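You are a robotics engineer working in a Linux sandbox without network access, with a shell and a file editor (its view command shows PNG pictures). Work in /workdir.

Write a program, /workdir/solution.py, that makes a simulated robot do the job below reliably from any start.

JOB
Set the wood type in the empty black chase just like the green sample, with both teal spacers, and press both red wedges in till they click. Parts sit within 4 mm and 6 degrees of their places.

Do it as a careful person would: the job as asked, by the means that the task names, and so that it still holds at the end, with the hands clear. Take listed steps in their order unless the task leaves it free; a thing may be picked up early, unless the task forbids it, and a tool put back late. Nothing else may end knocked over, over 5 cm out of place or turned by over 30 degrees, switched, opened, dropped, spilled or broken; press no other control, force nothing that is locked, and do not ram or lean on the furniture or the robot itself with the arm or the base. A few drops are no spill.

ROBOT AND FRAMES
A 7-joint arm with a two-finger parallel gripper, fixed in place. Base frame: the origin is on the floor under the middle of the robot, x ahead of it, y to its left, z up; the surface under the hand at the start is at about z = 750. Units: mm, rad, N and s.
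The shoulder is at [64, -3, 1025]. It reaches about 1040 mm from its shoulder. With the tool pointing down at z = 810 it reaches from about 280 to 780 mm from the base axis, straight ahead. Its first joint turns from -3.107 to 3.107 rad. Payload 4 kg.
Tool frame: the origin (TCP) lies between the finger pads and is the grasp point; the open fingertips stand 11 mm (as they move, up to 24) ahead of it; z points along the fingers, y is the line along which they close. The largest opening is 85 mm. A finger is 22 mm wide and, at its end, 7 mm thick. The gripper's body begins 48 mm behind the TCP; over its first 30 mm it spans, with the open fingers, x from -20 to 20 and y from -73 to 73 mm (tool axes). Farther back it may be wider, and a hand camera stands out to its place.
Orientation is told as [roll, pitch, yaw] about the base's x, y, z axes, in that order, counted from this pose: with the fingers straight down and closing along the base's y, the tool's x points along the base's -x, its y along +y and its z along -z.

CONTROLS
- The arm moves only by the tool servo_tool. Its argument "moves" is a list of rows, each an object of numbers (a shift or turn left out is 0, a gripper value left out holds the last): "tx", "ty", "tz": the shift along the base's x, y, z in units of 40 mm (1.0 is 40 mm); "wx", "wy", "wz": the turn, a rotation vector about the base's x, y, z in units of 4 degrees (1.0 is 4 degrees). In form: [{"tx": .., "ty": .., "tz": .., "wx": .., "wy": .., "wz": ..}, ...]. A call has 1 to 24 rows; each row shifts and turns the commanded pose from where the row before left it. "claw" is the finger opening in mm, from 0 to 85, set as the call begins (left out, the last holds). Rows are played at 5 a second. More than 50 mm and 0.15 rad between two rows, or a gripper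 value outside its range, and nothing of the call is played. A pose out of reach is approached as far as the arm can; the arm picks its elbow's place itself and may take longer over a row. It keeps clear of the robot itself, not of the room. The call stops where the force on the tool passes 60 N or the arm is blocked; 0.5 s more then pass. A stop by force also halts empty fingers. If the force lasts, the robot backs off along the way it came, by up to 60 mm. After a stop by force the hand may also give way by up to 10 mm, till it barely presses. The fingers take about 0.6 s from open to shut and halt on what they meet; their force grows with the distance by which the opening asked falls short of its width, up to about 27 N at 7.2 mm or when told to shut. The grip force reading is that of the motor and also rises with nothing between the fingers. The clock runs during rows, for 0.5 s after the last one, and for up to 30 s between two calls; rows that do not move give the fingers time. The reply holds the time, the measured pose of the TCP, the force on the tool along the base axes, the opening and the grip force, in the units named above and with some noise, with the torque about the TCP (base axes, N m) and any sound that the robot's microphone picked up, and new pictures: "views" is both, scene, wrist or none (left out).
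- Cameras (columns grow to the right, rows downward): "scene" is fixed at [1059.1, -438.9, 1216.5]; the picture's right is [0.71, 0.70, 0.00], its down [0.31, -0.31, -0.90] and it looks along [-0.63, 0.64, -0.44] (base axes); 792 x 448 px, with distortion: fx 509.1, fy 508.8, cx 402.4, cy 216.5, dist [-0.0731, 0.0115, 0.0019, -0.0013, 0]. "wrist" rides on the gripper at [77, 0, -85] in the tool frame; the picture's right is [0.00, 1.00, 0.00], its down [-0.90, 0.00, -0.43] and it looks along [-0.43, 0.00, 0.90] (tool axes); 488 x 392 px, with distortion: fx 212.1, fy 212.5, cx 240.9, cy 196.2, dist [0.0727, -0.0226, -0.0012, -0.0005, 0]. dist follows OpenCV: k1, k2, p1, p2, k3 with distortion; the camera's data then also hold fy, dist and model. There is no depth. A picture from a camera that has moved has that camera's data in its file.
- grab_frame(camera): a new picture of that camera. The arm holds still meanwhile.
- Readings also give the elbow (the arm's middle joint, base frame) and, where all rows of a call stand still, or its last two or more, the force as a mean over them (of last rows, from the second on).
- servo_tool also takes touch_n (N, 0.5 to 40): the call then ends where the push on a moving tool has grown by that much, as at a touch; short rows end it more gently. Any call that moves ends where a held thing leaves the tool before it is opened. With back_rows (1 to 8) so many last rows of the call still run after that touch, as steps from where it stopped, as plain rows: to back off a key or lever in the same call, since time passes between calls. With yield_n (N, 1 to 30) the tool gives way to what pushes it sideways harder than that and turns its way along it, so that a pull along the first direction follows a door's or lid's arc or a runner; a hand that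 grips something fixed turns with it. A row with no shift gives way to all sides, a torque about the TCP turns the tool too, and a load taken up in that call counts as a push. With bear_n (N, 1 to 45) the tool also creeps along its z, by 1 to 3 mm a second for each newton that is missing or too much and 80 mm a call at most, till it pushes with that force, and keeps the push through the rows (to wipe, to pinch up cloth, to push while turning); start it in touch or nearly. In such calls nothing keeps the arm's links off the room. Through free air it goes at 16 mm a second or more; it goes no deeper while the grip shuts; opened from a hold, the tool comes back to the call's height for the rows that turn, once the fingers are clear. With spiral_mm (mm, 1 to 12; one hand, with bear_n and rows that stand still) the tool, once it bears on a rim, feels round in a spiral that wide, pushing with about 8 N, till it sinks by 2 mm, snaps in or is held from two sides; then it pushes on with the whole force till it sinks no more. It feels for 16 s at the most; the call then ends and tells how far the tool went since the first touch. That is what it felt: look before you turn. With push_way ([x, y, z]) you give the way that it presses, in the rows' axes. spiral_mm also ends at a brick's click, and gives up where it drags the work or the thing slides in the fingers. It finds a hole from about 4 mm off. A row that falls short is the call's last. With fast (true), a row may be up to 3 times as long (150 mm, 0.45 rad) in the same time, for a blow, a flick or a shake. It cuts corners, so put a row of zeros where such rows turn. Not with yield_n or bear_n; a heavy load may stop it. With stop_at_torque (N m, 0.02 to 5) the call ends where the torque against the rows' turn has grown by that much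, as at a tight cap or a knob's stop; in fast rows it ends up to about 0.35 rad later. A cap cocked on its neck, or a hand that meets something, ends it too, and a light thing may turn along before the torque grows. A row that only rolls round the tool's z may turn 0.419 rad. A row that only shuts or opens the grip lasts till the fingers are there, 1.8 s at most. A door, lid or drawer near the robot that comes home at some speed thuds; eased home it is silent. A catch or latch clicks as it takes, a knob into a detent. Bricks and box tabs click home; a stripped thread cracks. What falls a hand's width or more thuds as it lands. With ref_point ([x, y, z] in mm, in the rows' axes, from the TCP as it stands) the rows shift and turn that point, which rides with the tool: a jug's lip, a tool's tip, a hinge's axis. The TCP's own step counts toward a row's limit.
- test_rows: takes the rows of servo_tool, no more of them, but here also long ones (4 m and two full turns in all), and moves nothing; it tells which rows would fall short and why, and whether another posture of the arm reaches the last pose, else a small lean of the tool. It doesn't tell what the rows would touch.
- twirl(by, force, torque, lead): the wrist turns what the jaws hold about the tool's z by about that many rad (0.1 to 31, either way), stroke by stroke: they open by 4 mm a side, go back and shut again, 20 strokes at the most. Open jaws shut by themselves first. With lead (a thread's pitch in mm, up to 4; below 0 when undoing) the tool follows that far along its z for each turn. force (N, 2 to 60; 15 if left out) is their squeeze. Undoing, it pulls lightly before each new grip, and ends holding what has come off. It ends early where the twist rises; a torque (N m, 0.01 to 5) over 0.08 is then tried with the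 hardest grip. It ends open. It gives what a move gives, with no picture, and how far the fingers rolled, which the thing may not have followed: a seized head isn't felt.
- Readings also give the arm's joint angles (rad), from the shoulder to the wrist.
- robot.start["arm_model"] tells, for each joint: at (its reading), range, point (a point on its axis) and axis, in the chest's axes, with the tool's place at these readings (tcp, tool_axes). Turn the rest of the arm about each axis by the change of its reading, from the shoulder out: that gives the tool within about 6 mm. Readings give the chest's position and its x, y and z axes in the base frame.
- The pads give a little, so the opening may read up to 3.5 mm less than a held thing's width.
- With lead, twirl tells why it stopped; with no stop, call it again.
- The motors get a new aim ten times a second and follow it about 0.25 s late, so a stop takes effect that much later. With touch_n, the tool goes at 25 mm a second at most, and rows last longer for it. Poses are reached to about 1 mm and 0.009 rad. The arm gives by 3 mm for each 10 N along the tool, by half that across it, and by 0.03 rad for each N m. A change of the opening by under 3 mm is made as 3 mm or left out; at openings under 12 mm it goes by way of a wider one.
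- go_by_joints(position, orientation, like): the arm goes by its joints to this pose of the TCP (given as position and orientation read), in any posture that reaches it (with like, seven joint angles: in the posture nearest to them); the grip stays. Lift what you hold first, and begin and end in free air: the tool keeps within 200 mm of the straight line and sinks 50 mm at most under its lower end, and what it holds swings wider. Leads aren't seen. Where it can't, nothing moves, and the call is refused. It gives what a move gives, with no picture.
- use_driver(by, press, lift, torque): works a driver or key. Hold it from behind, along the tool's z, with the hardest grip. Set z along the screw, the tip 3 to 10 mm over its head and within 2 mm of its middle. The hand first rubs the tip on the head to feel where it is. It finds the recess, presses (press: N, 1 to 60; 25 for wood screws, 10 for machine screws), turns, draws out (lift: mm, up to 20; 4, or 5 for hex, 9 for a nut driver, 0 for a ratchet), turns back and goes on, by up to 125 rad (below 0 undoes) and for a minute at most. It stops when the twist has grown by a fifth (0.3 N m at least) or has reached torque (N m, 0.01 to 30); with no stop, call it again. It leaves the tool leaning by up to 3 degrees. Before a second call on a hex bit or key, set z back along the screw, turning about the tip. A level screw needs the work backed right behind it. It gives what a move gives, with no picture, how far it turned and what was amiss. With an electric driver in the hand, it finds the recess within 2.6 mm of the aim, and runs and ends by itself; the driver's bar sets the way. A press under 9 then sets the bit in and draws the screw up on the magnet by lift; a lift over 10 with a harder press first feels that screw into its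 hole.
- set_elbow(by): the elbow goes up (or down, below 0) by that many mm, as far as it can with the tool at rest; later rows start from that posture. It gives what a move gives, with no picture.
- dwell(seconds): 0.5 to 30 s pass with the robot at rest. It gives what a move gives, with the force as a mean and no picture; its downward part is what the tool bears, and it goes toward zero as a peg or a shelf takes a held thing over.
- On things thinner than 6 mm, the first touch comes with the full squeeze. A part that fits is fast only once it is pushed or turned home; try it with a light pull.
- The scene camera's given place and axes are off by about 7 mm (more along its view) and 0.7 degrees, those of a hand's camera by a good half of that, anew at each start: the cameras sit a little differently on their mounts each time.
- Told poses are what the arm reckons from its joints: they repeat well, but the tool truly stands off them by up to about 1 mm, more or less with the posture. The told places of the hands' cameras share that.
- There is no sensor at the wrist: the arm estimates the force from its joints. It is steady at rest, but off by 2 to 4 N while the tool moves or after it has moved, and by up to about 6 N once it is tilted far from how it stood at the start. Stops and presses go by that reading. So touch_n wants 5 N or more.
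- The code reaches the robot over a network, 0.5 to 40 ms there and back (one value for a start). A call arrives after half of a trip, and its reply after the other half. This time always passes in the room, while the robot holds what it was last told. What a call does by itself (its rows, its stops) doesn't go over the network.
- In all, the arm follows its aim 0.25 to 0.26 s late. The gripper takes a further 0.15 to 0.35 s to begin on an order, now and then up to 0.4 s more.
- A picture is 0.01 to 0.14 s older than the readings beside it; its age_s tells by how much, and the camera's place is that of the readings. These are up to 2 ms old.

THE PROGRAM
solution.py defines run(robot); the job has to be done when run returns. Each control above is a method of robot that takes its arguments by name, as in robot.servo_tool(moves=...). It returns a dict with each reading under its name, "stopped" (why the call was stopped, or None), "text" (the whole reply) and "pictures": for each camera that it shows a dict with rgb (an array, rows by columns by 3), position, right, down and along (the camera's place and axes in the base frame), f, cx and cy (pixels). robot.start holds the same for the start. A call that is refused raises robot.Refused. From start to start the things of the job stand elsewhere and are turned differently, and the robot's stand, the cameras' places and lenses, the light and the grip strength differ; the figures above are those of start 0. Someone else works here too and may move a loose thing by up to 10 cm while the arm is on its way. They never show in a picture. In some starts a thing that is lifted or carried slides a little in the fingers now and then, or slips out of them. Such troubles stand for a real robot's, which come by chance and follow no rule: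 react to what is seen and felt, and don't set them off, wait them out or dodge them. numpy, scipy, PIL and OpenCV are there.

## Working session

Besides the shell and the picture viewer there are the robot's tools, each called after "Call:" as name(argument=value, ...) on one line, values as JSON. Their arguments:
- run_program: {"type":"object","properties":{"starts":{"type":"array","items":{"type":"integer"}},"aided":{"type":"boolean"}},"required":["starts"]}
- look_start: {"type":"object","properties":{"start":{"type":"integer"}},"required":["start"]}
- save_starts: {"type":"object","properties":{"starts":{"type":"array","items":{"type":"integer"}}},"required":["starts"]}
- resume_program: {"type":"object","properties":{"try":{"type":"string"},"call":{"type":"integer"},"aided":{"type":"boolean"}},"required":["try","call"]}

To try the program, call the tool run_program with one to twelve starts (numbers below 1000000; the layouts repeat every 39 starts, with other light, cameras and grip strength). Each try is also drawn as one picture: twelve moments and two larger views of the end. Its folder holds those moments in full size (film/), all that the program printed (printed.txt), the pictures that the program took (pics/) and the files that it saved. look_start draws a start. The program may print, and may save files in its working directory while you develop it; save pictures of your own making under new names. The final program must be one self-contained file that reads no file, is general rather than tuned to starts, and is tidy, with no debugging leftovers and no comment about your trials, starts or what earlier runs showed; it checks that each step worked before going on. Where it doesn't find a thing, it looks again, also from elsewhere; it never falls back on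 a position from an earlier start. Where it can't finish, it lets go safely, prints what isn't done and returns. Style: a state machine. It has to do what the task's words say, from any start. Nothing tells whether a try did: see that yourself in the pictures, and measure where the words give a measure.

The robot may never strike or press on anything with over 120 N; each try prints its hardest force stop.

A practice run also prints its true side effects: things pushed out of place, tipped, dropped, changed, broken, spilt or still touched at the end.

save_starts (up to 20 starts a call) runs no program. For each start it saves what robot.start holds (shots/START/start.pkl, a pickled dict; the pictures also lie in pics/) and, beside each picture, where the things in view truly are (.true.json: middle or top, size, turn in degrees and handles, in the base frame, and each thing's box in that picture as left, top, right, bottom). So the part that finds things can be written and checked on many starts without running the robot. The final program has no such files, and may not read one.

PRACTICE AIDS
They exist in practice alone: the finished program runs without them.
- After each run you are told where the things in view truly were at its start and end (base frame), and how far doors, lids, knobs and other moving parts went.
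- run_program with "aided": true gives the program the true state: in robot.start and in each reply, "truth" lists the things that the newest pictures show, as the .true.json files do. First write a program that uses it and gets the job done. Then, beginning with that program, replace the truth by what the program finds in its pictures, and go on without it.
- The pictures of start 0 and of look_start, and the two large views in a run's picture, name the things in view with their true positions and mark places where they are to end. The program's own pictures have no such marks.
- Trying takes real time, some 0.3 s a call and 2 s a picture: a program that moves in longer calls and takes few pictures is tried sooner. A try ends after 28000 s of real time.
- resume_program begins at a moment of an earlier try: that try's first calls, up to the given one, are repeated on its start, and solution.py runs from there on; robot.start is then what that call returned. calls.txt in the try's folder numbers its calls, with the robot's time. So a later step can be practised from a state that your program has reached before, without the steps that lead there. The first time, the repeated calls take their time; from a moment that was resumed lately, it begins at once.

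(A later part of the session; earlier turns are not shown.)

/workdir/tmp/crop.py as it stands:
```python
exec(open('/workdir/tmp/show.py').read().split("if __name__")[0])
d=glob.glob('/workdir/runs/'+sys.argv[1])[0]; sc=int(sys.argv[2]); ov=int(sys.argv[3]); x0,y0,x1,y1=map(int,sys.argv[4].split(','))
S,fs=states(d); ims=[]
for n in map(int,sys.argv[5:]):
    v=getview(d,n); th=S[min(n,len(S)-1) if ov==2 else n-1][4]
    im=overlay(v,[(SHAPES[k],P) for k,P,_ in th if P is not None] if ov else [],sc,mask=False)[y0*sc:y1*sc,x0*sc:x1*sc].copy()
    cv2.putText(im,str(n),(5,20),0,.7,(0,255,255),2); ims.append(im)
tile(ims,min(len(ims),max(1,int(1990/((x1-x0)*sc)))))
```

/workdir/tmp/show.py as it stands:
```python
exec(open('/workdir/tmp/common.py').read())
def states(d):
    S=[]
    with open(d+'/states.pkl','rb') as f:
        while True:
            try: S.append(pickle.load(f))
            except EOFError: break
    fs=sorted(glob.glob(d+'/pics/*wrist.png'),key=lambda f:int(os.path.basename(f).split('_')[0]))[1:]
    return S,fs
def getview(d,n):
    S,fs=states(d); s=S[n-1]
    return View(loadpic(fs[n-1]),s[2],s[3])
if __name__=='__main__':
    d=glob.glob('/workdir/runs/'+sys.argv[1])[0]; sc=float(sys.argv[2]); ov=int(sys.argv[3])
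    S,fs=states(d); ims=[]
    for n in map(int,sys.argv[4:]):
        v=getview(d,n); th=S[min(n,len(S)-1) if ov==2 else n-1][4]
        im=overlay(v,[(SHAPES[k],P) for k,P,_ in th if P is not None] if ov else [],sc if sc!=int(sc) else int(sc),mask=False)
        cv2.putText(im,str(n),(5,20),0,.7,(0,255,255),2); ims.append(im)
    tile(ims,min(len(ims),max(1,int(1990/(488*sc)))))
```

View /workdir/tmp/a.png

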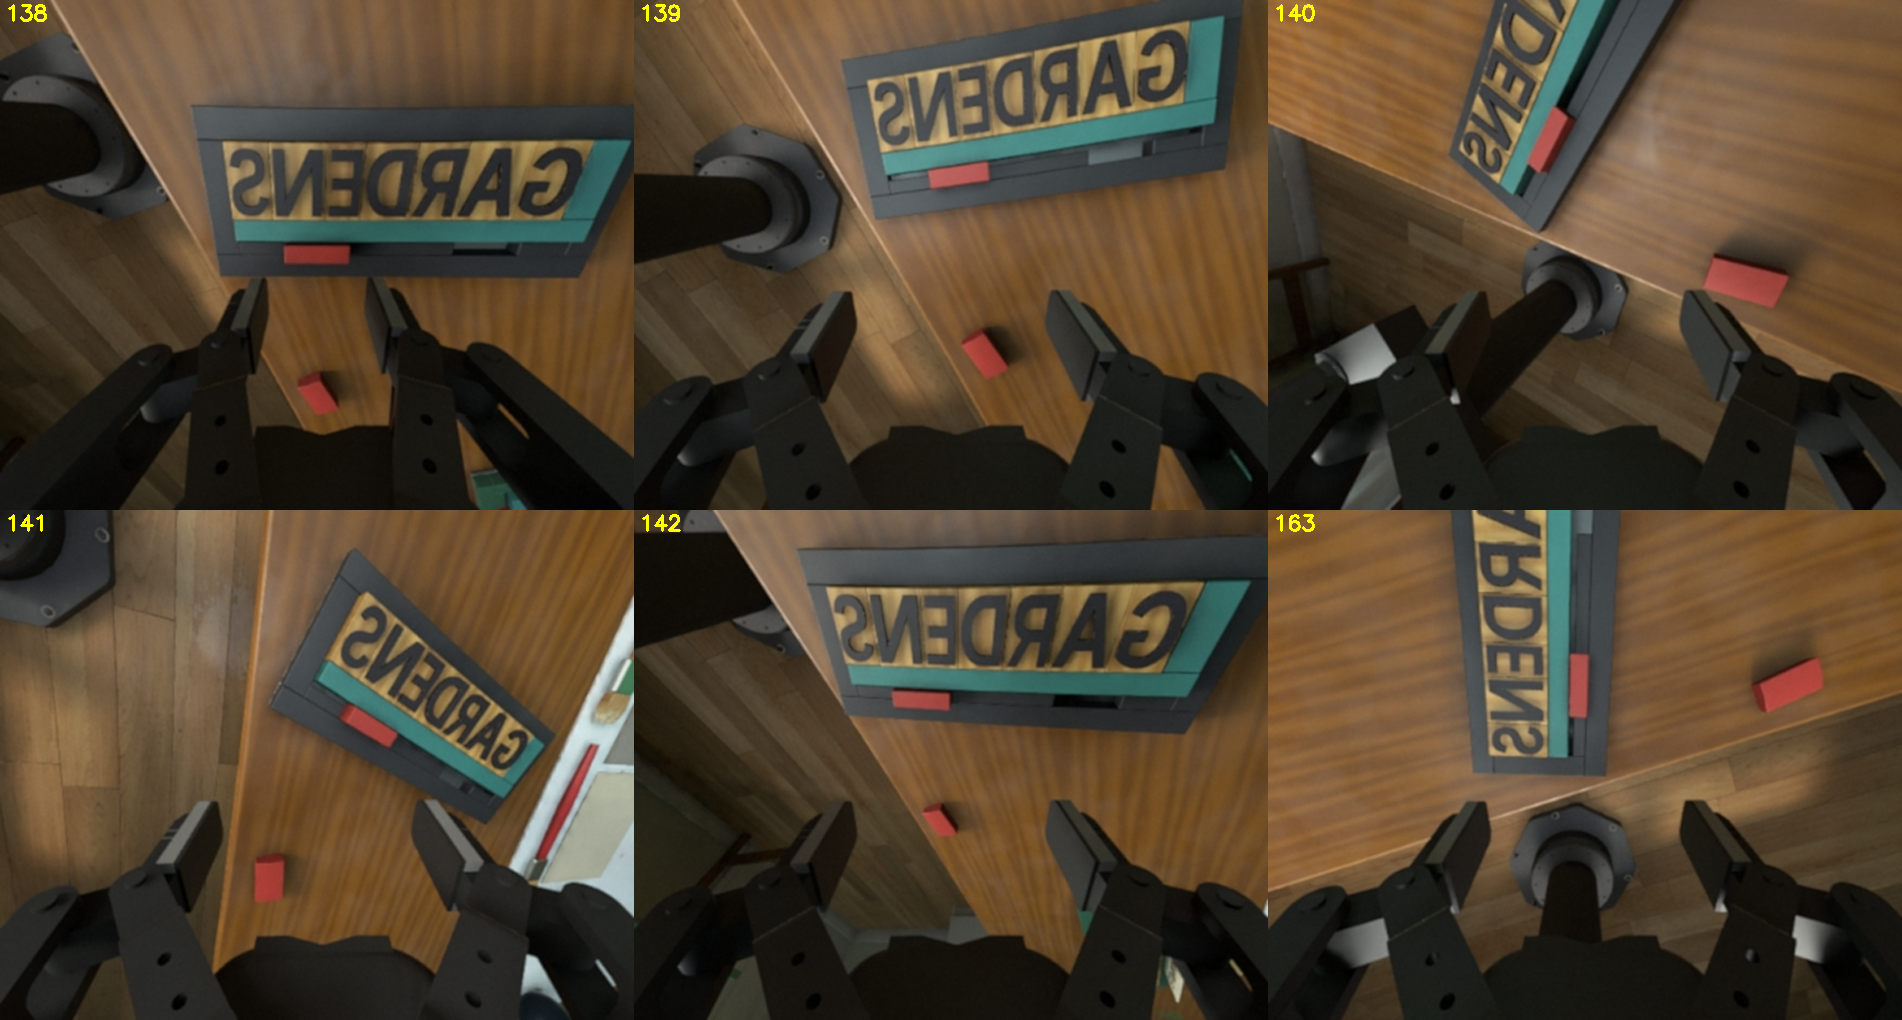

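```bash
cd /workdir && cat src/c_view.py; cat tmp/common.py
```

```text
# ---------------------------------------------------------------- pictures

def gradients(image):
    """How an image changes from column to column, and from row to row."""
    return cv2.Sobel(image, -1, 1, 0) / 8, cv2.Sobel(image, -1, 0, 1) / 8


class View:
    """One picture of the hand camera, with the pose it was taken from."""

    def __init__(self, picture, gap, mount):
        self.image = np.asarray(picture["rgb"], np.float32)
        axes = np.array([picture["right"], picture["down"], picture["along"]], float).T
        self.told = frame(picture["position"], Rotation.from_matrix(axes).as_matrix())
        self.tool = self.told @ inv(CAMERA)
        self.focal = np.array([picture["f"], picture.get("fy", picture["f"])], float)
        self.centre = np.array([picture["cx"], picture["cy"]], float)
        self.dist = np.array(picture.get("dist", [0] * 5), float)
        self.gap = gap
        self.mount = mount

    @property
    def pose(self):
        return self.told @ self.mount

    @property
    def eye(self):
        return self.pose[:3, 3]

    def project(self, points):
        local = carry(inv(self.pose), points)
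        flat = local[..., :2] / np.maximum(local[..., 2:], 1.0)
        x, y = flat[..., 0].clip(-1.8, 1.8), flat[..., 1].clip(-1.5, 1.5)
        k1, k2, p1, p2, k3 = self.dist
        r2 = np.minimum(x * x + y * y, 2.6)
        gain = 1 + r2 * (k1 + r2 * (k2 + r2 * k3))
        return np.stack([x * gain + 2 * p1 * x * y + p2 * (r2 + 2 * x * x),
                         y * gain + p1 * (r2 + 2 * y * y) + 2 * p2 * x * y],
                        -1) * self.focal + self.centre

    def pixels(self, spots, source=None, mode=cv2.INTER_CUBIC):
        spots = spots.astype(np.float32)
        return cv2.remap(self.image if source is None else source, spots[..., 0], spots[..., 1],
                         mode, borderMode=cv2.BORDER_REPLICATE)

    def colours(self, points):
        """The picture's colours at the points, as an image of one row."""
        return self.pixels(self.project(points)[None], mode=cv2.INTER_LINEAR)

    @cached_property
    def clear(self):
        """Mask of the pixels that the hand leaves free."""
        mask = np.zeros(self.image.shape[:2], np.uint8)
        mask[3:-3, 3:-3] = 1
        for solid in finger_solids(self.gap):
            points = sample_lines(solid.lines, 6.0)[0]
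            points = carry(self.tool, np.vstack([points, solid.corners]))
            spots = self.project(points[carry(inv(self.pose), points)[:, 2] > 15])
            cv2.fillConvexPoly(mask, cv2.convexHull(spots.round().astype(np.int32)), 0)
        return cv2.erode(mask, np.ones((5, 5)))

    def without(self, bodies):
        """This view with the edges of the (shape, pose)s left out of its clear part."""
        view = copy.copy(self)
        view.clear = self.clear.copy()
        for shape, pose in bodies:
            points = shape.edges(pose, self.eye)
            seen = self.sees(points, [(shape, pose)])
            spots, normals = self.normals(points[seen], shape.ways[seen] @ pose[:3, :3].T)
            shown = np.abs((self.look_up(self.slopes, spots) * normals).sum(1)) > 0.4
            for spot in np.rint(spots[shown]).astype(int).tolist():
                cv2.circle(view.clear, spot, 2, 0, -1)
        view.slopes = self.slopes * view.clear[..., None]
        return view

    def look_up(self, table, spots):
        columns = np.rint(spots[..., 0]).astype(int).clip(0, table.shape[1] - 1)
        rows = np.rint(spots[..., 1]).astype(int).clip(0, table.shape[0] - 1)
        return table[rows, columns]

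    def sees(self, points, blockers=()):
        """Which points are in the picture, hidden neither by the hand nor by (shape, pose)s."""
        spots = self.project(points)
        height, width = self.image.shape[:2]
        seen = ((spots > 4) & (spots < [width - 5, height - 5])).all(-1)
        groups = [(finger_solids(self.gap), self.tool, 1.2)]
        groups += [(shape.solids, pose, -0.05) for shape, pose in blockers]
        for solids, pose, margin in groups:
            back = inv(pose)
            local, eye = carry(back, points), carry(back, self.eye)
            for solid in solids:
                seen[seen] = ~solid.hides(local[seen], eye, margin)
        return seen

    @cached_property
    def slopes(self):
        """Direction of the colour edges, of length 1 where they are strong."""
        dx, dy = gradients(cv2.GaussianBlur(self.image, (0, 0), 0.9))
        xx, xy, yy = (dx * dx).sum(2), (dx * dy).sum(2), (dy * dy).sum(2)
        angle = 0.5 * np.arctan2(2 * xy, xx - yy)
        power = np.hypot(2 * xy, xx - yy)
        strength = power / (power + 36) * self.clear
        return np.dstack([np.cos(angle), np.sin(angle)]) * strength[..., None]

    @lru_cache(maxsize=4)
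    def flat(self, x, y, height, half, step):
        """The picture laid on a level plane: the cells, their colours, and their edges.

        An edge is given as a vector at twice its normal's angle, of length 1 where it is strong.
        """
        axis = span(half, step)
        cells = grid(x + axis, y + axis, [height]).reshape(len(axis), len(axis), 3)
        spots = self.project(cells)
        blur = 0.3 + 0.3 * step * self.focal[0] / (self.eye[2] - height)
        colours = self.pixels(spots, cv2.GaussianBlur(self.image, (0, 0), blur))
        dy, dx = gradients(np.log(colours.clip(0) + 30))
        field = np.dstack([(dx * dx - dy * dy).sum(2), 2 * (dx * dy).sum(2)])
        field *= (self.look_up(self.clear, spots) / (norm(field, axis=2) + 0.008))[..., None]
        return cells, colours, cv2.GaussianBlur(field, (0, 0), 0.5)

    def normals(self, points, ways):
        spots = self.project(points)
        along = unit(self.project(points + 0.5 * ways) - spots)
        return spots, along[..., ::-1] * [1, -1]

    def edges_near(self, spots, normals, reach):
        """Offset of the nearest strong edge along each normal, and its contrast."""
        steps = span(reach + 1, 0.5)
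        line = spots[:, None] + steps[:, None] * normals[:, None]
        along = (normals[:, ::-1] * [1, -1])[:, None]
        profile = sum(self.pixels(line + k * along) for k in (-1, 0, 1)) / 3
        slope = norm(profile[:, 2:] - profile[:, :-2], axis=2)
        left, mid, right = slope[:, :-2], slope[:, 1:-1], slope[:, 2:]
        worth = np.where((mid >= left) & (mid > right), np.sqrt(mid), 0)
        worth = worth * np.exp(-0.5 * (steps[2:-2] / reach) ** 2)
        best = np.arange(len(spots)), worth.argmax(1)
        bend = np.minimum(left[best] - 2 * mid[best] + right[best], -1e-6)
        offset = steps[2:-2][best[1]] + 0.25 * (left[best] - right[best]) / bend
        found = worth[best] > 0
        return np.where(found, offset, 0), np.where(found, mid[best], 0)


# count: how many edge points are in view; support: the share of them that the pictures show.
Fit = namedtuple("Fit", "pose support count")


def edge_matches(view, shape, pose, blockers, reach):
    """The shape's visible edge points, matched to the edges of the picture."""
    points = shape.edges(pose, view.eye)
    grazing = unit(view.eye - carry(pose, shape.middle)) @ pose[:3, 2] < 0.35
    seen = view.sees(points, [(shape, pose), *blockers])
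    chosen = np.flatnonzero(seen & ~(shape.inked & grazing))
    if len(chosen) < 4:
        return None
    spots, normals = view.normals(points[chosen], shape.ways[chosen] @ pose[:3, :3].T)
    offset, contrast = view.edges_near(spots, normals, reach)
    weight = (contrast ** 2 / (contrast ** 2 + 12 ** 2)) * (contrast > 4)
    a, b = cKDTree(spots).query_pairs(4.0, output_type="ndarray").T
    apart = np.abs(((spots[a] - spots[b]) * normals[a]).sum(1))
    crowded = ((shape.numbers[chosen[a]] != shape.numbers[chosen[b]]) & (apart > 0.6)
               & (apart < 2.6) & (np.abs((normals[a] * normals[b]).sum(1)) > 0.97))
    weight[np.r_[a[crowded], b[crowded]]] *= 0.15
    return points[chosen], normals, offset, weight


def fit(shape, pose, views, doubt, blockers=(), reaches=(3, 2, 1.5, 1.2), anchor=None, axes=None):
    """Move a shape till its edges lie on those in the pictures.

    doubt holds six standard deviations (shifts, turns) about the anchor pose, along the axes
    of the frame `axes`: by default the base's axes at the shape's middle.
    """
    anchor = pose if anchor is None else anchor
    axes = frame(carry(anchor, shape.middle)) if axes is None else axes
    back = inv(axes)
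    prior = np.diag(1 / np.array(doubt, float) ** 2)
    for reach in reaches:
        rows, gaps, weights = [np.zeros((0, 6))], [np.zeros(0)], [np.zeros(0)]
        for view in views:
            matches = edge_matches(view, shape, pose, blockers, reach)
            if matches is not None:
                points, normals, offset, weight = matches
                moved = view.project(carry(axes @ NUDGES @ back, points)) - view.project(points)
                rows.append((moved * normals).sum(2).T / NUDGE_SIZES)
                gaps.append(offset)
                weights.append(weight)
        rows, gaps, weights = np.vstack(rows), np.concatenate(gaps), np.concatenate(weights)
        drift = untwist(back @ pose @ inv(anchor) @ axes)
        step = np.zeros(6)
        for softness in (0.6, 0.4, 0.3, 0.3):
            trust = weights / (1 + ((gaps - rows @ step) / (softness * reach)) ** 2) ** 2 / 0.5 ** 2
            normal = rows.T @ (rows * trust[:, None]) + prior
            step = np.linalg.solve(normal, rows.T @ (trust * gaps) - prior @ drift)
        pose = axes @ twist(step) @ back @ pose
    hits = (np.abs(gaps - rows @ step) < 0.7) & (weights > 0.02)
    return Fit(pose, hits.mean() if len(hits) else 0.0, len(hits))


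def edge_score(view, shape, poses, seen):
    """For each of a stack of poses, how well the edge points `seen` lie on the picture's edges."""
    ways = shape.ways[seen] @ np.swapaxes(poses[:, :3, :3], 1, 2)
    spots, normals = view.normals(carry(poses, shape.points[seen]), ways)
    slopes = view.look_up(view.slopes, spots)
    return ((slopes * normals).sum(2) ** 4 / np.maximum((slopes ** 2).sum(2), 1e-3) ** 1.5).sum(1)
import glob,json,pickle,sys,os,time
for f in ('head','z_dbg','a_geom','b_model','c_view','d_things','e_arm','f_find','g_plan','h_eyes'): exec(open(f'/workdir/src/{f}.py').read())
np.set_printoptions(suppress=True,linewidth=200,precision=3)
def loadpic(f):
    p=json.load(open(f[:-4]+'.json')); p['rgb']=cv2.imread(f)[...,::-1].copy(); return p
def overlay(view,items,s=2,mask=True):
    im=cv2.resize(view.image[...,::-1].astype(np.uint8),None,fx=s,fy=s,interpolation=cv2.INTER_CUBIC)
    if mask:
        for c in cv2.findContours(view.clear,cv2.RETR_LIST,cv2.CHAIN_APPROX_NONE)[0]: cv2.polylines(im,[c*s],True,(255,0,255),1)
    for shape,pose in items:
        P=shape.edges(pose,view.eye); P=P[view.sees(P,items)]
        for u in view.project(P): cv2.circle(im,tuple(np.rint(((u+.5)*s-.5)*8).astype(int).tolist()),8,(0,255,0),-1,cv2.LINE_AA,3)
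    return im
def tile(ims,nc,out='/workdir/tmp/a.png'):
    ims=list(ims); H=max(i.shape[0] for i in ims);W=max(i.shape[1] for i in ims)
    ims=[np.pad(i,((0,H-i.shape[0]),(0,W-i.shape[1]),(0,0))) for i in ims]
    while len(ims)%nc: ims.append(np.zeros_like(ims[0]))
    cv2.imwrite(out,np.vstack([np.hstack(ims[i:i+nc]) for i in range(0,len(ims),nc)]))
sys.path.insert(0,'/workdir/tmp')
import lay
def truth(s):
    out=[]
    for t in lay.things(s%39):
        n=t['name']; c=np.array(t['centre'],float); P=shift(c[0],c[1],t['foot_top_z'][0])@spin(z=np.radians(t['yaw']))
        if n.startswith('letter'): out.append((n.split()[1].upper(),P))
        elif n.startswith('spacing'): out.append((n.split()[1],P))
        elif n=='red wedge': out.append(('wedge',P@shift(z=5.85)@spin(x=np.pi/2)@shift(z=-11.5)))
        elif n=='black chase': out.append(('chase',P))
    return out
```

```bash
cd /workdir && python3 tmp/crop.py '022_start112' 8 2 190,150,310,230 138 && grep -h -A3 '== verify wedge' runs/02[02]*/debug.txt | grep measure | cut -c1-120
```

```text
measure wedge 1 FREE sup 0.62 0.69 94 worst 0.74 col 1.00 d [0.2 0.3 0.3 -0.6 -0.1 0.7]
measure wedge 1 flat sup 0.86 0.89 116 worst 0.93 col 1.00 d [-0.3 0.1 0.5 0.1 0.1 0.0]
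measure wedge 1 flat sup 0.93 0.89 98 worst 0.99 col 1.00 d [1.1 -0.1 1.5 -0.0 0.2 -0.4]
measure wedge 1 flat sup 0.94 0.95 96 worst 0.97 col 1.00 d [-1.2 -0.1 1.3 -0.1 0.1 0.2]
measure wedge 1 flat sup 0.94 0.95 111 worst 0.95 col 1.00 d [-0.0 -0.5 0.3 0.2 0.3 -0.2]
measure wedge 1 flat sup 0.87 0.89 110 worst 0.90 col 1.00 d [-0.9 -0.8 0.7 0.2 -0.1 -0.0]
measure wedge 1 flat sup 0.88 0.86 94 worst 0.90 col 1.00 d [1.0 0.3 0.7 -0.1 -0.2 0.9]
measure wedge 1 FREE sup 0.79 0.92 99 worst 0.90 col 1.00 d [0.2 0.4 -0.0 -0.6 -0.3 0.9]
measure wedge 1 flat sup 1.00 1.00 94 worst 1.00 col 1.00 d [-0.1 0.0 0.3 -0.2 -0.0 -0.2]
measure wedge 1 flat sup 0.66 0.66 100 worst 0.66 col 1.00 d [-0.4 0.5 1.4 -0.1 -0.3 -0.7]
measure wedge 1 flat sup 1.00 1.00 94 worst 1.00 col 1.00 d [0.6 0.0 1.1 -0.3 0.2 0.1]
measure wedge 1 flat sup 0.90 0.73 97 worst 0.94 col 1.00 d [-0.4 0.7 1.5 -0.0 -0.1 -0.9]
measure wedge 1 flat sup 1.00 1.00 92 worst 1.00 col 1.00 d [-0.4 0.4 0.7 -0.2 0.2 -0.2]
measure wedge 1 flat sup 0.97 0.98 97 worst 0.97 col 1.00 d [-0.2 0.8 0.6 -0.1 0.0 -0.2]
measure wedge 1 flat sup 1.00 1.00 94 worst 1.00 col 1.00 d [0.3 -0.3 0.8 -0.1 0.2 -0.3]
measure wedge 1 flat sup 1.00 1.00 92 worst 1.00 col 1.00 d [-0.8 -0.1 0.2 -0.1 -0.1 0.1]
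measure wedge 1 flat sup 1.00 1.00 94 worst 1.00 col 1.00 d [0.4 -0.3 0.5 -0.3 0.2 -0.0]
measure wedge 1 flat sup 0.98 0.94 99 worst 0.98 col 1.00 d [-0.7 0.4 1.2 -0.1 -0.0 0.3]
measure wedge 1 flat sup 0.92 0.92 112 worst 0.92 col 1.00 d [0.5 -0.2 0.5 0.3 0.1 -0.2]
measure wedge 1 flat sup 0.88 0.91 112 worst 0.88 col 1.00 d [-0.7 -0.2 0.3 0.3 -0.2 0.3]
measure wedge 1 FREE sup 0.88 0.96 112 worst 0.97 col 1.00 d [-0.2 -0.2 0.5 0.4 0.2 0.3]
measure wedge 1 flat sup 0.90 0.95 112 worst 0.95 col 1.00 d [-0.2 -0.1 0.1 0.1 -0.0 -0.6]
measure wedge 1 flat sup 1.00 0.99 93 worst 1.00 col 1.00 d [0.2 0.1 0.8 -0.3 0.2 -0.6]
measure wedge 1 flat sup 0.95 0.95 103 worst 0.95 col 1.00 d [-0.3 0.1 1.8 -0.1 0.1 -0.1]
measure wedge 1 flat sup 1.00 1.00 93 worst 1.00 col 1.00 d [0.1 -0.1 0.7 -0.3 0.2 -0.5]
measure wedge 1 flat sup 0.95 0.93 98 worst 0.98 col 1.00 d [-1.3 0.4 1.5 -0.0 -0.1 -0.2]
measure wedge 1 flat sup 0.80 0.80 94 worst 0.81 col 1.00 d [0.4 0.2 0.5 -0.2 0.2 -0.2]
measure wedge 1 flat sup 0.66 0.66 100 worst 0.67 col 1.00 d [1.3 0.5 1.2 -0.1 -0.1 0.5]
measure wedge 1 flat sup 0.98 1.00 95 worst 0.99 col 1.00 d [-0.2 -0.0 1.0 -0.4 0.3 -0.2]
measure wedge 1 flat sup 0.97 0.97 103 worst 0.97 col 1.00 d [-0.5 0.1 0.6 -0.2 -0.1 -0.2]
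measure wedge 1 flat sup 0.97 0.98 94 worst 0.99 col 1.00 d [0.2 0.0 0.7 -0.2 0.2 -0.2]
measure wedge 1 flat sup 0.99 1.00 100 worst 0.99 col 1.00 d [-0.4 0.1 0.0 -0.2 -0.0 0.1]
measure wedge 1 flat sup 0.56 0.52 96 worst 0.56 col 1.00 d [-0.5 0.9 1.2 -0.3 0.1 0.0]
measure wedge 1 flat sup 1.00 1.00 92 worst 1.00 col 1.00 d [0.1 0.5 0.6 -0.2 0.1 0.6]
measure wedge 1 flat sup 1.00 1.00 98 worst 1.00 col 1.00 d [-0.5 -0.0 0.5 -0.1 -0.2 0.5]
```

View /workdir/tmp/a.png

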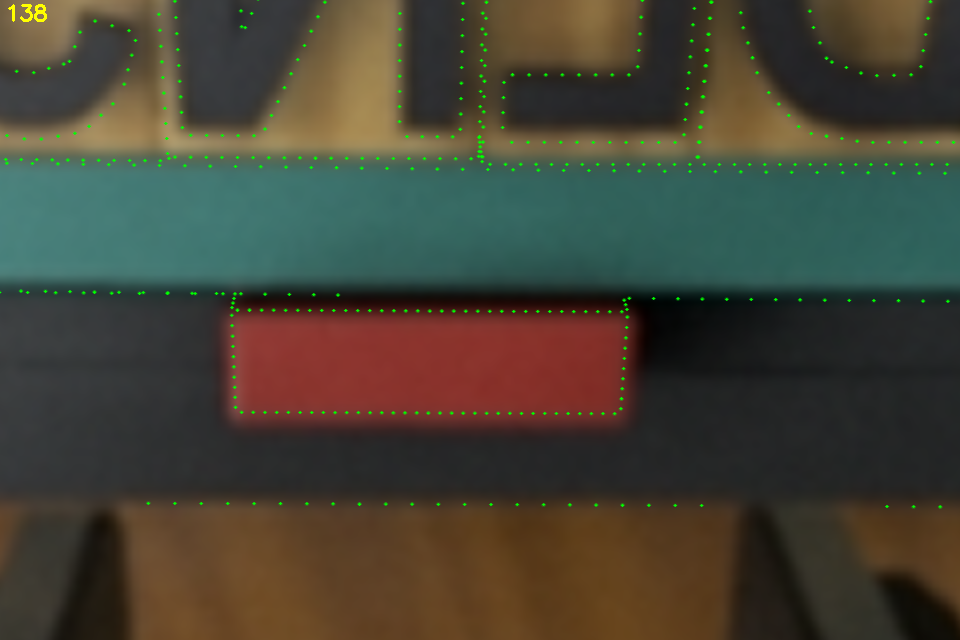

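```bash
cd /workdir && cat tmp/hunt2.py; cat src/g_plan.py | head -90
```

```text
exec(open('/workdir/tmp/show.py').read().split("if __name__")[0])
def dbg(*a): print(' '.join(_fmt(x) for x in a))
class FakeArm: pass
def load(run,n,kind,k=0):
    d=glob.glob('/workdir/runs/'+run)[0]; S,fs=states(d)
    views=[getview(d,k) for k in range(n,n+4)]
    things=[]
    for kk,P,seat in S[n-1][4]:
        t=Thing(kk); t.pose=P; things.append(t)
    pl=Planner(None,things); eyes=Eyes(None,pl,things[0]); pl.extend(things[0])
    part=[t for t in things if t.kind==kind][k]
    return views,eyes,part
def crops(views,part,s=3,h=150):
    out=[]
    for v in views:
        u=v.project(part.middle).astype(int).clip(0,[487,391]); im=overlay(v,[part.body],s,mask=False)
        im=np.pad(im,((h,h),(h,h),(0,0))); out.append(im[u[1]*s:u[1]*s+2*h,u[0]*s:u[0]*s+2*h])
    return out
if __name__=='__main__':
    ims=[]
    for a in sys.argv[1:]:
        run,n,kind,*k=a.split(':'); t0=time.time()
        views,eyes,part=load(run,int(n),kind,int(k[0]) if k else 0)
        print(a,part.middle); print(' ->',eyes.hunt(part,views),part.middle,'%.1f s'%(time.time()-t0))
        ims+=crops(views,part,2 if kind=='stick' else 3,240 if kind=='stick' else 150)
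    tile(ims,4)
# ---------------------------------------------------------------- planning

HOVER = 36.0                # a held part's foot waits this high above the table, over the chase
GRIP_DEPTHS = {"stick": 10.0, "wedge": 8.0, "block": 8.5}
DROPS = {"stick": 15.2, "wedge": 9.0}       # how far a part may slide down to the bed by itself
PLAY = 2.5                  # how far a part may lie off its planned place in the jaws

# hold: the tool's pose in the part's frame; pick: the same before the jaws square the part up.
Grasp = namedtuple("Grasp", "cost hold pick width")
Plan = namedtuple("Plan", "cost grasp opening target final")


def grip_frames(shape, up):
    """Yield the jaws' axis, their width and a tool frame at the middle of the part's foot."""
    foot = shape.middle - up * shape.size / 2
    for axis in np.flatnonzero((up == 0) & (shape.size < 60)):
        for closing in (np.eye(3)[axis], -np.eye(3)[axis]):
            axes = np.array([np.cross(up, closing), closing, -up]).T
            yield axis, shape.size[axis], frame(foot, axes)


def plain_grasps(part, sways):
    """Yield grasps from above, leaning about the jaws' axis and, by the sways, across it."""
    up = up_axis(part.pose)
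    height = np.abs(up) @ part.shape.size
    depth = min(GRIP_DEPTHS.get(part.kind, 11.5), height - 3)
    for axis, width, foot in grip_frames(part.shape, up):
        length = np.abs(foot[:3, 0]) @ part.shape.size
        best, offsets = (8, (8, 0, -8, 30, -30, 70, -70)) if length > 100 else (0, span(7.5, 1.5))
        back = shift(z=-fingertip(width))
        for share, lean, offset in product((1, 0.68), span(0.45, 0.09), offsets):
            tips = foot @ shift(offset, 0, share * depth - height - 11 * abs(np.sin(lean)))
            tips = tips @ spin(y=lean)
            cost = (3 * abs(lean) + 6 * (1 - share)
                    + 0.5 * abs(offset - best - 8 * np.sin(lean)) / length ** 0.7)
            for sway in sways:
                pick = tips @ spin(x=sway) @ back
                yield axis, Grasp(cost + 8 * abs(sway), tips @ back, pick, width)


def flip_grasps(part):
    """Yield grasps that lean half way to another face, with the axis that is up after the flip."""
    up = up_axis(part.pose)
    for _, width, foot in grip_frames(part.shape, up):
        length, height = np.abs(foot[:3, [0, 2]].T) @ part.shape.size
        for side, lean in product((1, -1), (0.87, 0.785, 0.7)):
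            next_up = side * foot[:3, 0]
            if part.flips(next_up) < part.flips(up):
                along = np.clip(length / 2 - 16, 2 + 11 * np.cos(lean) - length / 2, 8)
                high = np.clip(height - 14, 2 + 11 * np.sin(lean), height / 2 + 8)
                hold = (foot @ shift(side * along, 0, -high) @ spin(y=-side * lean)
                        @ shift(z=-fingertip(width)))
                yield next_up, Grasp(0.0, hold, hold, width)


class Planner:
    """Chooses grasps and resting places that the arm can reach and the hand has room for."""

    def __init__(self, arm, things):
        self.arm, self.things = arm, things
        self.corners = np.zeros((0, 2))     # of the area that the job's things have covered
        self.fence = None                   # that area's sides
        self.spots = None                   # bare places within it

    def extend(self, part):
        self.corners = np.vstack([self.corners, part.shape.outline(part.pose)[:, :2]])
        hull = ConvexHull(self.corners)
        self.corners, self.fence = self.corners[hull.vertices], hull.equations

    def outside(self, points):
        """How far the points lie outside the job's area, where other things may stand tall."""
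        return (points[..., :2] @ self.fence[:, :2].T + self.fence[:, 2]).max(-1)

    def others(self, part):
        return [thing for thing in self.things if thing is not part and thing.pose is not None]

    def transit(self):
        """The empty hand's height on its way."""
        return max([TABLE + 105] + [thing.top + 45 for thing in self.others(None)])

    def clearance(self, part, hold, end):
        """The TCP's height at which the hand and the held part pass over all near their way."""
        tools = [self.arm.pose, *self.arm.between(self.arm.pose, end, 24)]
        poses = [tool @ inv(hold) for tool in tools]
        way = cKDTree(np.vstack([carry(pose, part.shape.points)[:, :2] for pose in poses]))
        floor = max([TABLE + 22] + [
            thing.top + 12 for thing in self.others(part)
            if way.query(carry(thing.pose, thing.shape.points)[:, :2])[0].min() < 25])
        floor += 6 * (part.kind == "stick")
        return max(tool[2, 3] + max(floor - part.shape.outline(pose)[:, 2].min(),
```

```bash
cd /workdir && cat src/e_arm.py; sed -n 90,220p src/g_plan.py
```

```text
# ---------------------------------------------------------------- the arm

class Trouble(Exception):
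    """A step did not go as planned."""


class Arm:
    """Moves the tool through poses, and keeps the latest readings."""

    def __init__(self, robot):
        self.robot = robot
        self.read(robot.start)
        self.aim = self.gap
        model = robot.start["arm_model"]
        joints = np.array(model["point"], float)
        self.shoulder = (np.r_[joints[0, :2], joints[1, 2]] @ np.array(robot.start["chest axes"])
                         + robot.start["chest position"])
        self.upper, self.fore = norm(joints[3] - joints[1]), norm(joints[5] - joints[3])
        self.hand = norm(model["tcp"] - joints[5])

    def read(self, reply):
        rotation = Rotation.from_euler("xyz", reply["orientation"]).as_matrix()
        self.pose = frame(reply["position"], rotation) @ DOWN
        self.gap = reply["finger_gap"]
        self.force = np.array(reply.get("mean force", reply["contact_force"]), float)
        self.joints = np.array(reply["joint angles"])
        self.stopped = reply["stopped"]
        self.clicked = any(word in str(reply.get("heard")) for word in ("snap", "click"))
        if self.stopped or reply.get('heard'): dbg('REPLY', self.stopped, reply.get('heard'), 't', reply['time'], self.pose[:3, 3], self.gap)  #DBG

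    @property
    def holding(self):
        return self.aim == 0 and self.gap > 3

    def azimuth(self, point):
        return np.arctan2(point[1] - self.shoulder[1], point[0] - self.shoulder[0])

    def compose(self, position, lean, roll):
        """Tool pose; at a roll of zero the camera is on the side away from the robot."""
        yaw = self.azimuth(position) + roll - np.pi
        return frame(position, turn(lean) @ turn([0, 0, yaw])) @ DOWN

    def decompose(self, pose):
        """Position, lean and roll of a tool pose."""
        lean = turn_onto(-UP, pose[:3, 2])
        yaw = heading(spin(*-lean) @ pose @ DOWN)
        return pose[:3, 3], lean, wrap(yaw - self.azimuth(pose[:3, 3]) + np.pi)

    def strain(self, pose):
        """Zero for an easy pose, up to 1 near the arm's limits, and more beyond them."""
        wrist = pose[:3, 3] - self.hand * pose[:3, 2] - self.shoulder
        distance, ahead = norm(wrist), unit(wrist)
        cosine = min((self.upper ** 2 + distance ** 2 - self.fore ** 2)
                     / (2 * self.upper * distance), 1)
        side = unit(np.cross(UP, ahead))
        elbow = self.upper * (cosine * ahead + np.sqrt(1 - cosine ** 2) * np.cross(ahead, side))
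        forearm = unit(wrist - elbow)
        hinge = unit(np.cross(forearm, pose[:3, 2]))
        bend, swing, roll = np.arccos(np.clip(
            [forearm @ pose[:3, 2], side @ hinge, -hinge @ pose[:3, 1]], -1, 1))
        roll = max(roll, abs(self.decompose(pose)[2]))
        return max(0, 1 - (self.upper + self.fore - 7 - distance) / 25, (300 - distance) / 40,
                   (bend - 1.7) / 0.25, (0.45 - bend) / 0.25, (swing - 1.1) / 0.4,
                   (roll - 2.3) / 0.5)

    def raised(self, pose, height):
        """The pose at this height of the TCP or above, drawn in where that is beyond reach."""
        pose = shift(z=max(0, height - pose[2, 3])) @ pose
        wrist = pose[:3, 3] - self.hand * pose[:3, 2] - self.shoulder
        spare = np.sqrt((self.upper + self.fore - 6) ** 2 - wrist[2] ** 2) - norm(wrist[:2])
        return shift(*unit(wrist[:2]) * min(spare, 0)) @ pose

    def call(self, rows, **options):
        self.aim = options.get("claw", self.aim)
        for first in range(0, len(rows), 24):
            moves = [dict(zip(("tx", "ty", "tz", "wx", "wy", "wz"), (row / ROW_UNITS).tolist()))
                     for row in rows[first:first + 24]]
            self.read(self.robot.servo_tool(moves=moves, **options))
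            if self.stopped:
                break

    def between(self, start, end, count):
        """That many tool poses on the way from one to another, the last being the end."""
        ends = self.decompose(start), self.decompose(end)
        return [self.compose(*(a + (b - a) * part for a, b in zip(*ends)))
                for part in np.arange(1, count + 1) / count]

    def rows(self, targets, step):
        """Rows through the targets, each moved to the nearest place where the arm can stand."""
        rows, last = [], self.pose
        for target in targets:
            steps = np.rint(LATTICE.T @ (target[:3, 3] - self.pose[:3, 3]))
            target = frame(self.pose[:3, 3] + LATTICE @ steps, target[:3, :3])
            way, lean, roll = (norm(b - a) for a, b in zip(*map(self.decompose, (last, target))))
            line = np.linspace(last[:2, 3], target[:2, 3]) - self.shoulder[:2]
            swing = way / norm(line, axis=1).min()
            count = int(max(way / step, (lean + roll + swing) / min(0.13, step / 80))) + 1
            for pose in self.between(last, target, count):
                rows.append(np.r_[pose[:3, 3] - last[:3, 3],
                                  turn_vector(pose[:3, :3] @ last[:3, :3].T)])
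                last = pose
            rows += [np.zeros(6)] * 2
        return rows

    def move(self, *targets, step=35.0, **options):
        self.call(self.rows(targets, step), **options)
        if self.stopped or norm(self.pose[:3, 3] - targets[-1][:3, 3]) > 12:
            raise Trouble(f"the arm did not get there ({self.stopped})")

    def travel(self, target, height, **options):
        """Go up to a height of the TCP, across, and down to the target."""
        low = [pose for pose in (self.pose, target) if pose[2, 3] < height - 2]
        self.move(*(self.raised(pose, height) for pose in low), target, **options)

    def feel(self, *targets, step=4.0, push=6.0):
        """Move gently; tells whether a touch ended the move."""
        self.call(self.rows(targets, step), touch_n=push)
        touched = bool(self.stopped)
        if touched:
            self.call([np.zeros(6)])
        return touched

    def rise(self, height, step=12.0):
        """Go straight up till the TCP is at least that high."""
        if height > self.pose[2, 3] + 0.5:
            self.call(self.rows([self.raised(self.pose, height)], step))

    def set_gap(self, gap):
        self.call([np.zeros(6)] * 3, claw=float(gap))

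    def unwind(self):
        """Roll the wrist to the middle of its range, and bring the arm into its plain posture."""
        self.call([np.r_[0, 0, 0, 0, 0, -self.joints[6] / 24]] * 24)
        azimuth = float(self.azimuth(self.pose[:3, 3]))
        self.read(self.robot.go_by_joints(
            position=self.pose[:3, 3].tolist(), orientation=[0.0, 0.0, wrap(azimuth - np.pi)],
            like=[azimuth, 0.4, 0.0, 1.5, 0.0, 1.3, 0.0]))

    def lift_elbow(self):
        if abs(self.joints[2]) > 0.6:
            self.read(self.robot.set_elbow(by=200))

    def picture(self):
        return self.robot.grab_frame(camera="wrist")["pictures"]["wrist"]
        return max(tool[2, 3] + max(floor - part.shape.outline(pose)[:, 2].min(),
                                    10 - self.headroom(tool, [self.arm.gap], part, 3.0))
                   for tool, pose in zip(tools, poses))

    def headroom(self, tool, gaps, part, margin):
        """How far the hand could sink before it nears the table or a thing other than the part."""
        points, heights = map(np.concatenate, zip(*(hand_points(round(gap)) for gap in gaps)))
        points = carry(tool, points)
        heights = np.maximum(heights, (self.outside(points) - 25).clip(0, 85))
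        room = (points[:, 2] - TABLE - heights).min()
        for thing in self.others(part):
            near = points[points[:, 2] < thing.top + 25]
            near = near[norm(near[:, :2] - thing.middle[:2], axis=1) < thing.shape.radius + 5]
            if len(near):
                local = carry(inv(thing.pose), near)
                for solid in thing.shape.bulk:
                    enter, leave = solid.crossing(local, thing.pose[2, :3], margin)
                    room = min(room, -leave[enter < leave].max(initial=-np.inf))
        return room

    def strain(self, tool):
        return max(self.arm.strain(tool), self.arm.strain(shift(z=HOVER) @ tool))

    def opening(self, part, grasp):
        """The widest opening with which the jaws get round the part, if any."""
        tool, opening = part.pose @ grasp.pick, None
        for spare, margin in ((5, 1.0), (7, 1.5), (11, 2.0), (16, 2.5)):
            if self.headroom(tool, (grasp.width + spare, grasp.width), part, margin) < 0:
                break
            opening = grasp.width + spare
        return opening

    def drop(self, part, grasp, target, plays=(0,)):
        """How high above the target the part has to be let go for the hand to stay clear."""
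        gaps = grasp.width, grasp.width + 7
        return max(0, *(-self.headroom(target @ shift(play) @ grasp.hold, gaps, part, 1.0)
                        for play in plays))

    def best(self, part, options, final, greatest_drop):
        """The cheapest workable plan among (cost, grasp, target)s."""
        best, openings = None, {}
        for cost, grasp, target in sorted(options, key=lambda option: option[0]):
            if best and best.cost < cost + 0.01:
                break
            if id(grasp) not in openings:
                strain = self.strain(part.pose @ grasp.pick)
                openings[id(grasp)] = strain, strain <= 1 and self.opening(part, grasp)
            first, opening = openings[id(grasp)]
            if not opening or (second := self.strain(target @ grasp.hold)) > 1:
                continue
            drop = self.drop(part, grasp, target, (-PLAY, PLAY) if final else (0,))
            cost += (0.5 * (first + second) + 0.03 * (grasp.width + 16 - opening)
                     + 0.15 * max(0, drop - greatest_drop + 2))
            if drop <= greatest_drop and (not best or cost < best.cost):
                best = Plan(cost, grasp, opening, target, final)
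        return best

    def direct(self, part, goal):
        """A plan that takes an upright part straight to its goal."""
        across = 0 if part.kind == "wedge" else 1
        options = [(grasp.cost, grasp, target) for axis, grasp in plain_grasps(part, [0])
                   for target in part.alike(goal) if axis == across and grasp.cost < 3]
        return self.best(part, options, True, DROPS.get(part.kind, 3.5))

    def places(self, part, up):
        """Yield (cost, pose) for free places where the part may lie with that axis up."""
        rest = resting(part.shape, up)
        taken = cKDTree(np.vstack([carry(thing.pose, thing.shape.points)[:, :2]
                                   for thing in self.others(part)]))
        room = np.minimum(taken.query(self.spots)[0], 20 - self.outside(self.spots))
        radius = norm(self.spots - self.arm.shoulder[:2], axis=1)
        cost = (np.abs(radius - 580) / 150 + norm(self.spots - part.middle[:2], axis=1) / 600
                - np.minimum(room, 110) / 30)
        for _ in range(4):
            spot, least = self.spots[cost.argmin()], cost.min()
            cost[norm(self.spots - spot, axis=1) < 50] = np.inf
            for yaw in np.arange(24) * np.pi / 12:
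                pose = shift(*spot, TABLE) @ spin(z=yaw) @ rest
                outline = carry(pose, part.shape.points)[:, :2]
                if taken.query(outline)[0].min() > 18 and self.outside(outline).max() < 5:
                    yield least, pose

    def strike(self, point):
        """Give up the spots round a point."""
        self.spots = self.spots[norm(self.spots - point[:2], axis=1) > 45]

    def flip(self, part):
        """A plan that turns a part onto another face."""
        return self.best(part, [(cost, grasp, target) for up, grasp in flip_grasps(part)
                                for cost, target in self.places(part, up)], False, 0.5)

    def put_down(self, part, grasp):
        """A plan that takes the part, as it lies in the jaws, to a free place on the table."""
        plans = [Plan(cost + self.strain(target @ grasp.hold) + self.drop(part, grasp, target),
                      grasp, None, target, False)
                 for cost, target in self.places(part, up_axis(part.pose))]
        return min(plans, key=lambda plan: plan.cost, default=None)

    def restage(self, part, goal):
        """A plan that moves a part to a place from which the next step can be taken."""
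        places, start = list(self.places(part, up_axis(part.pose))), part.pose
        grasps = sorted((grasp for _, grasp in plain_grasps(part, span(0.36, 0.12))),
                        key=lambda grasp: grasp.cost)
        grasps = list(islice((grasp for grasp in grasps if self.strain(start @ grasp.pick) <= 1
                              and self.opening(part, grasp)), 60))
        plan = None
        for _ in range(12):
            plan = self.best(part, [(cost + grasp.cost, grasp, target) for grasp in grasps
                                    for cost, target in places], False, 0.5) or plan
            if plan is None:
                break
            part.pose = plan.target
            onward = self.next_step(part, goal)
            part.pose = start
            if onward:
                break
            places = [place for place in places if place[1] is not plan.target]
        return plan

    def way_out(self, part):
        """The level direction that takes a part farthest from what stands about as high as it."""
        high = cKDTree(np.vstack([self.corners] + [
            carry(thing.pose, thing.shape.points)[:, :2]
            for thing in self.others(part) if thing.top > part.top - 12]))
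        outline = carry(part.pose, part.shape.points)[:, :2]
        return max((turn(way * UP)[:, 0] for way in span(np.pi, np.pi / 12)),
                   key=lambda way: high.query(outline + 15 * way[:2])[0].clip(0, 30).mean())

    def next_step(self, part, goal):
        return self.flip(part) if part.flips(up_axis(part.pose)) else self.direct(part, goal)
```

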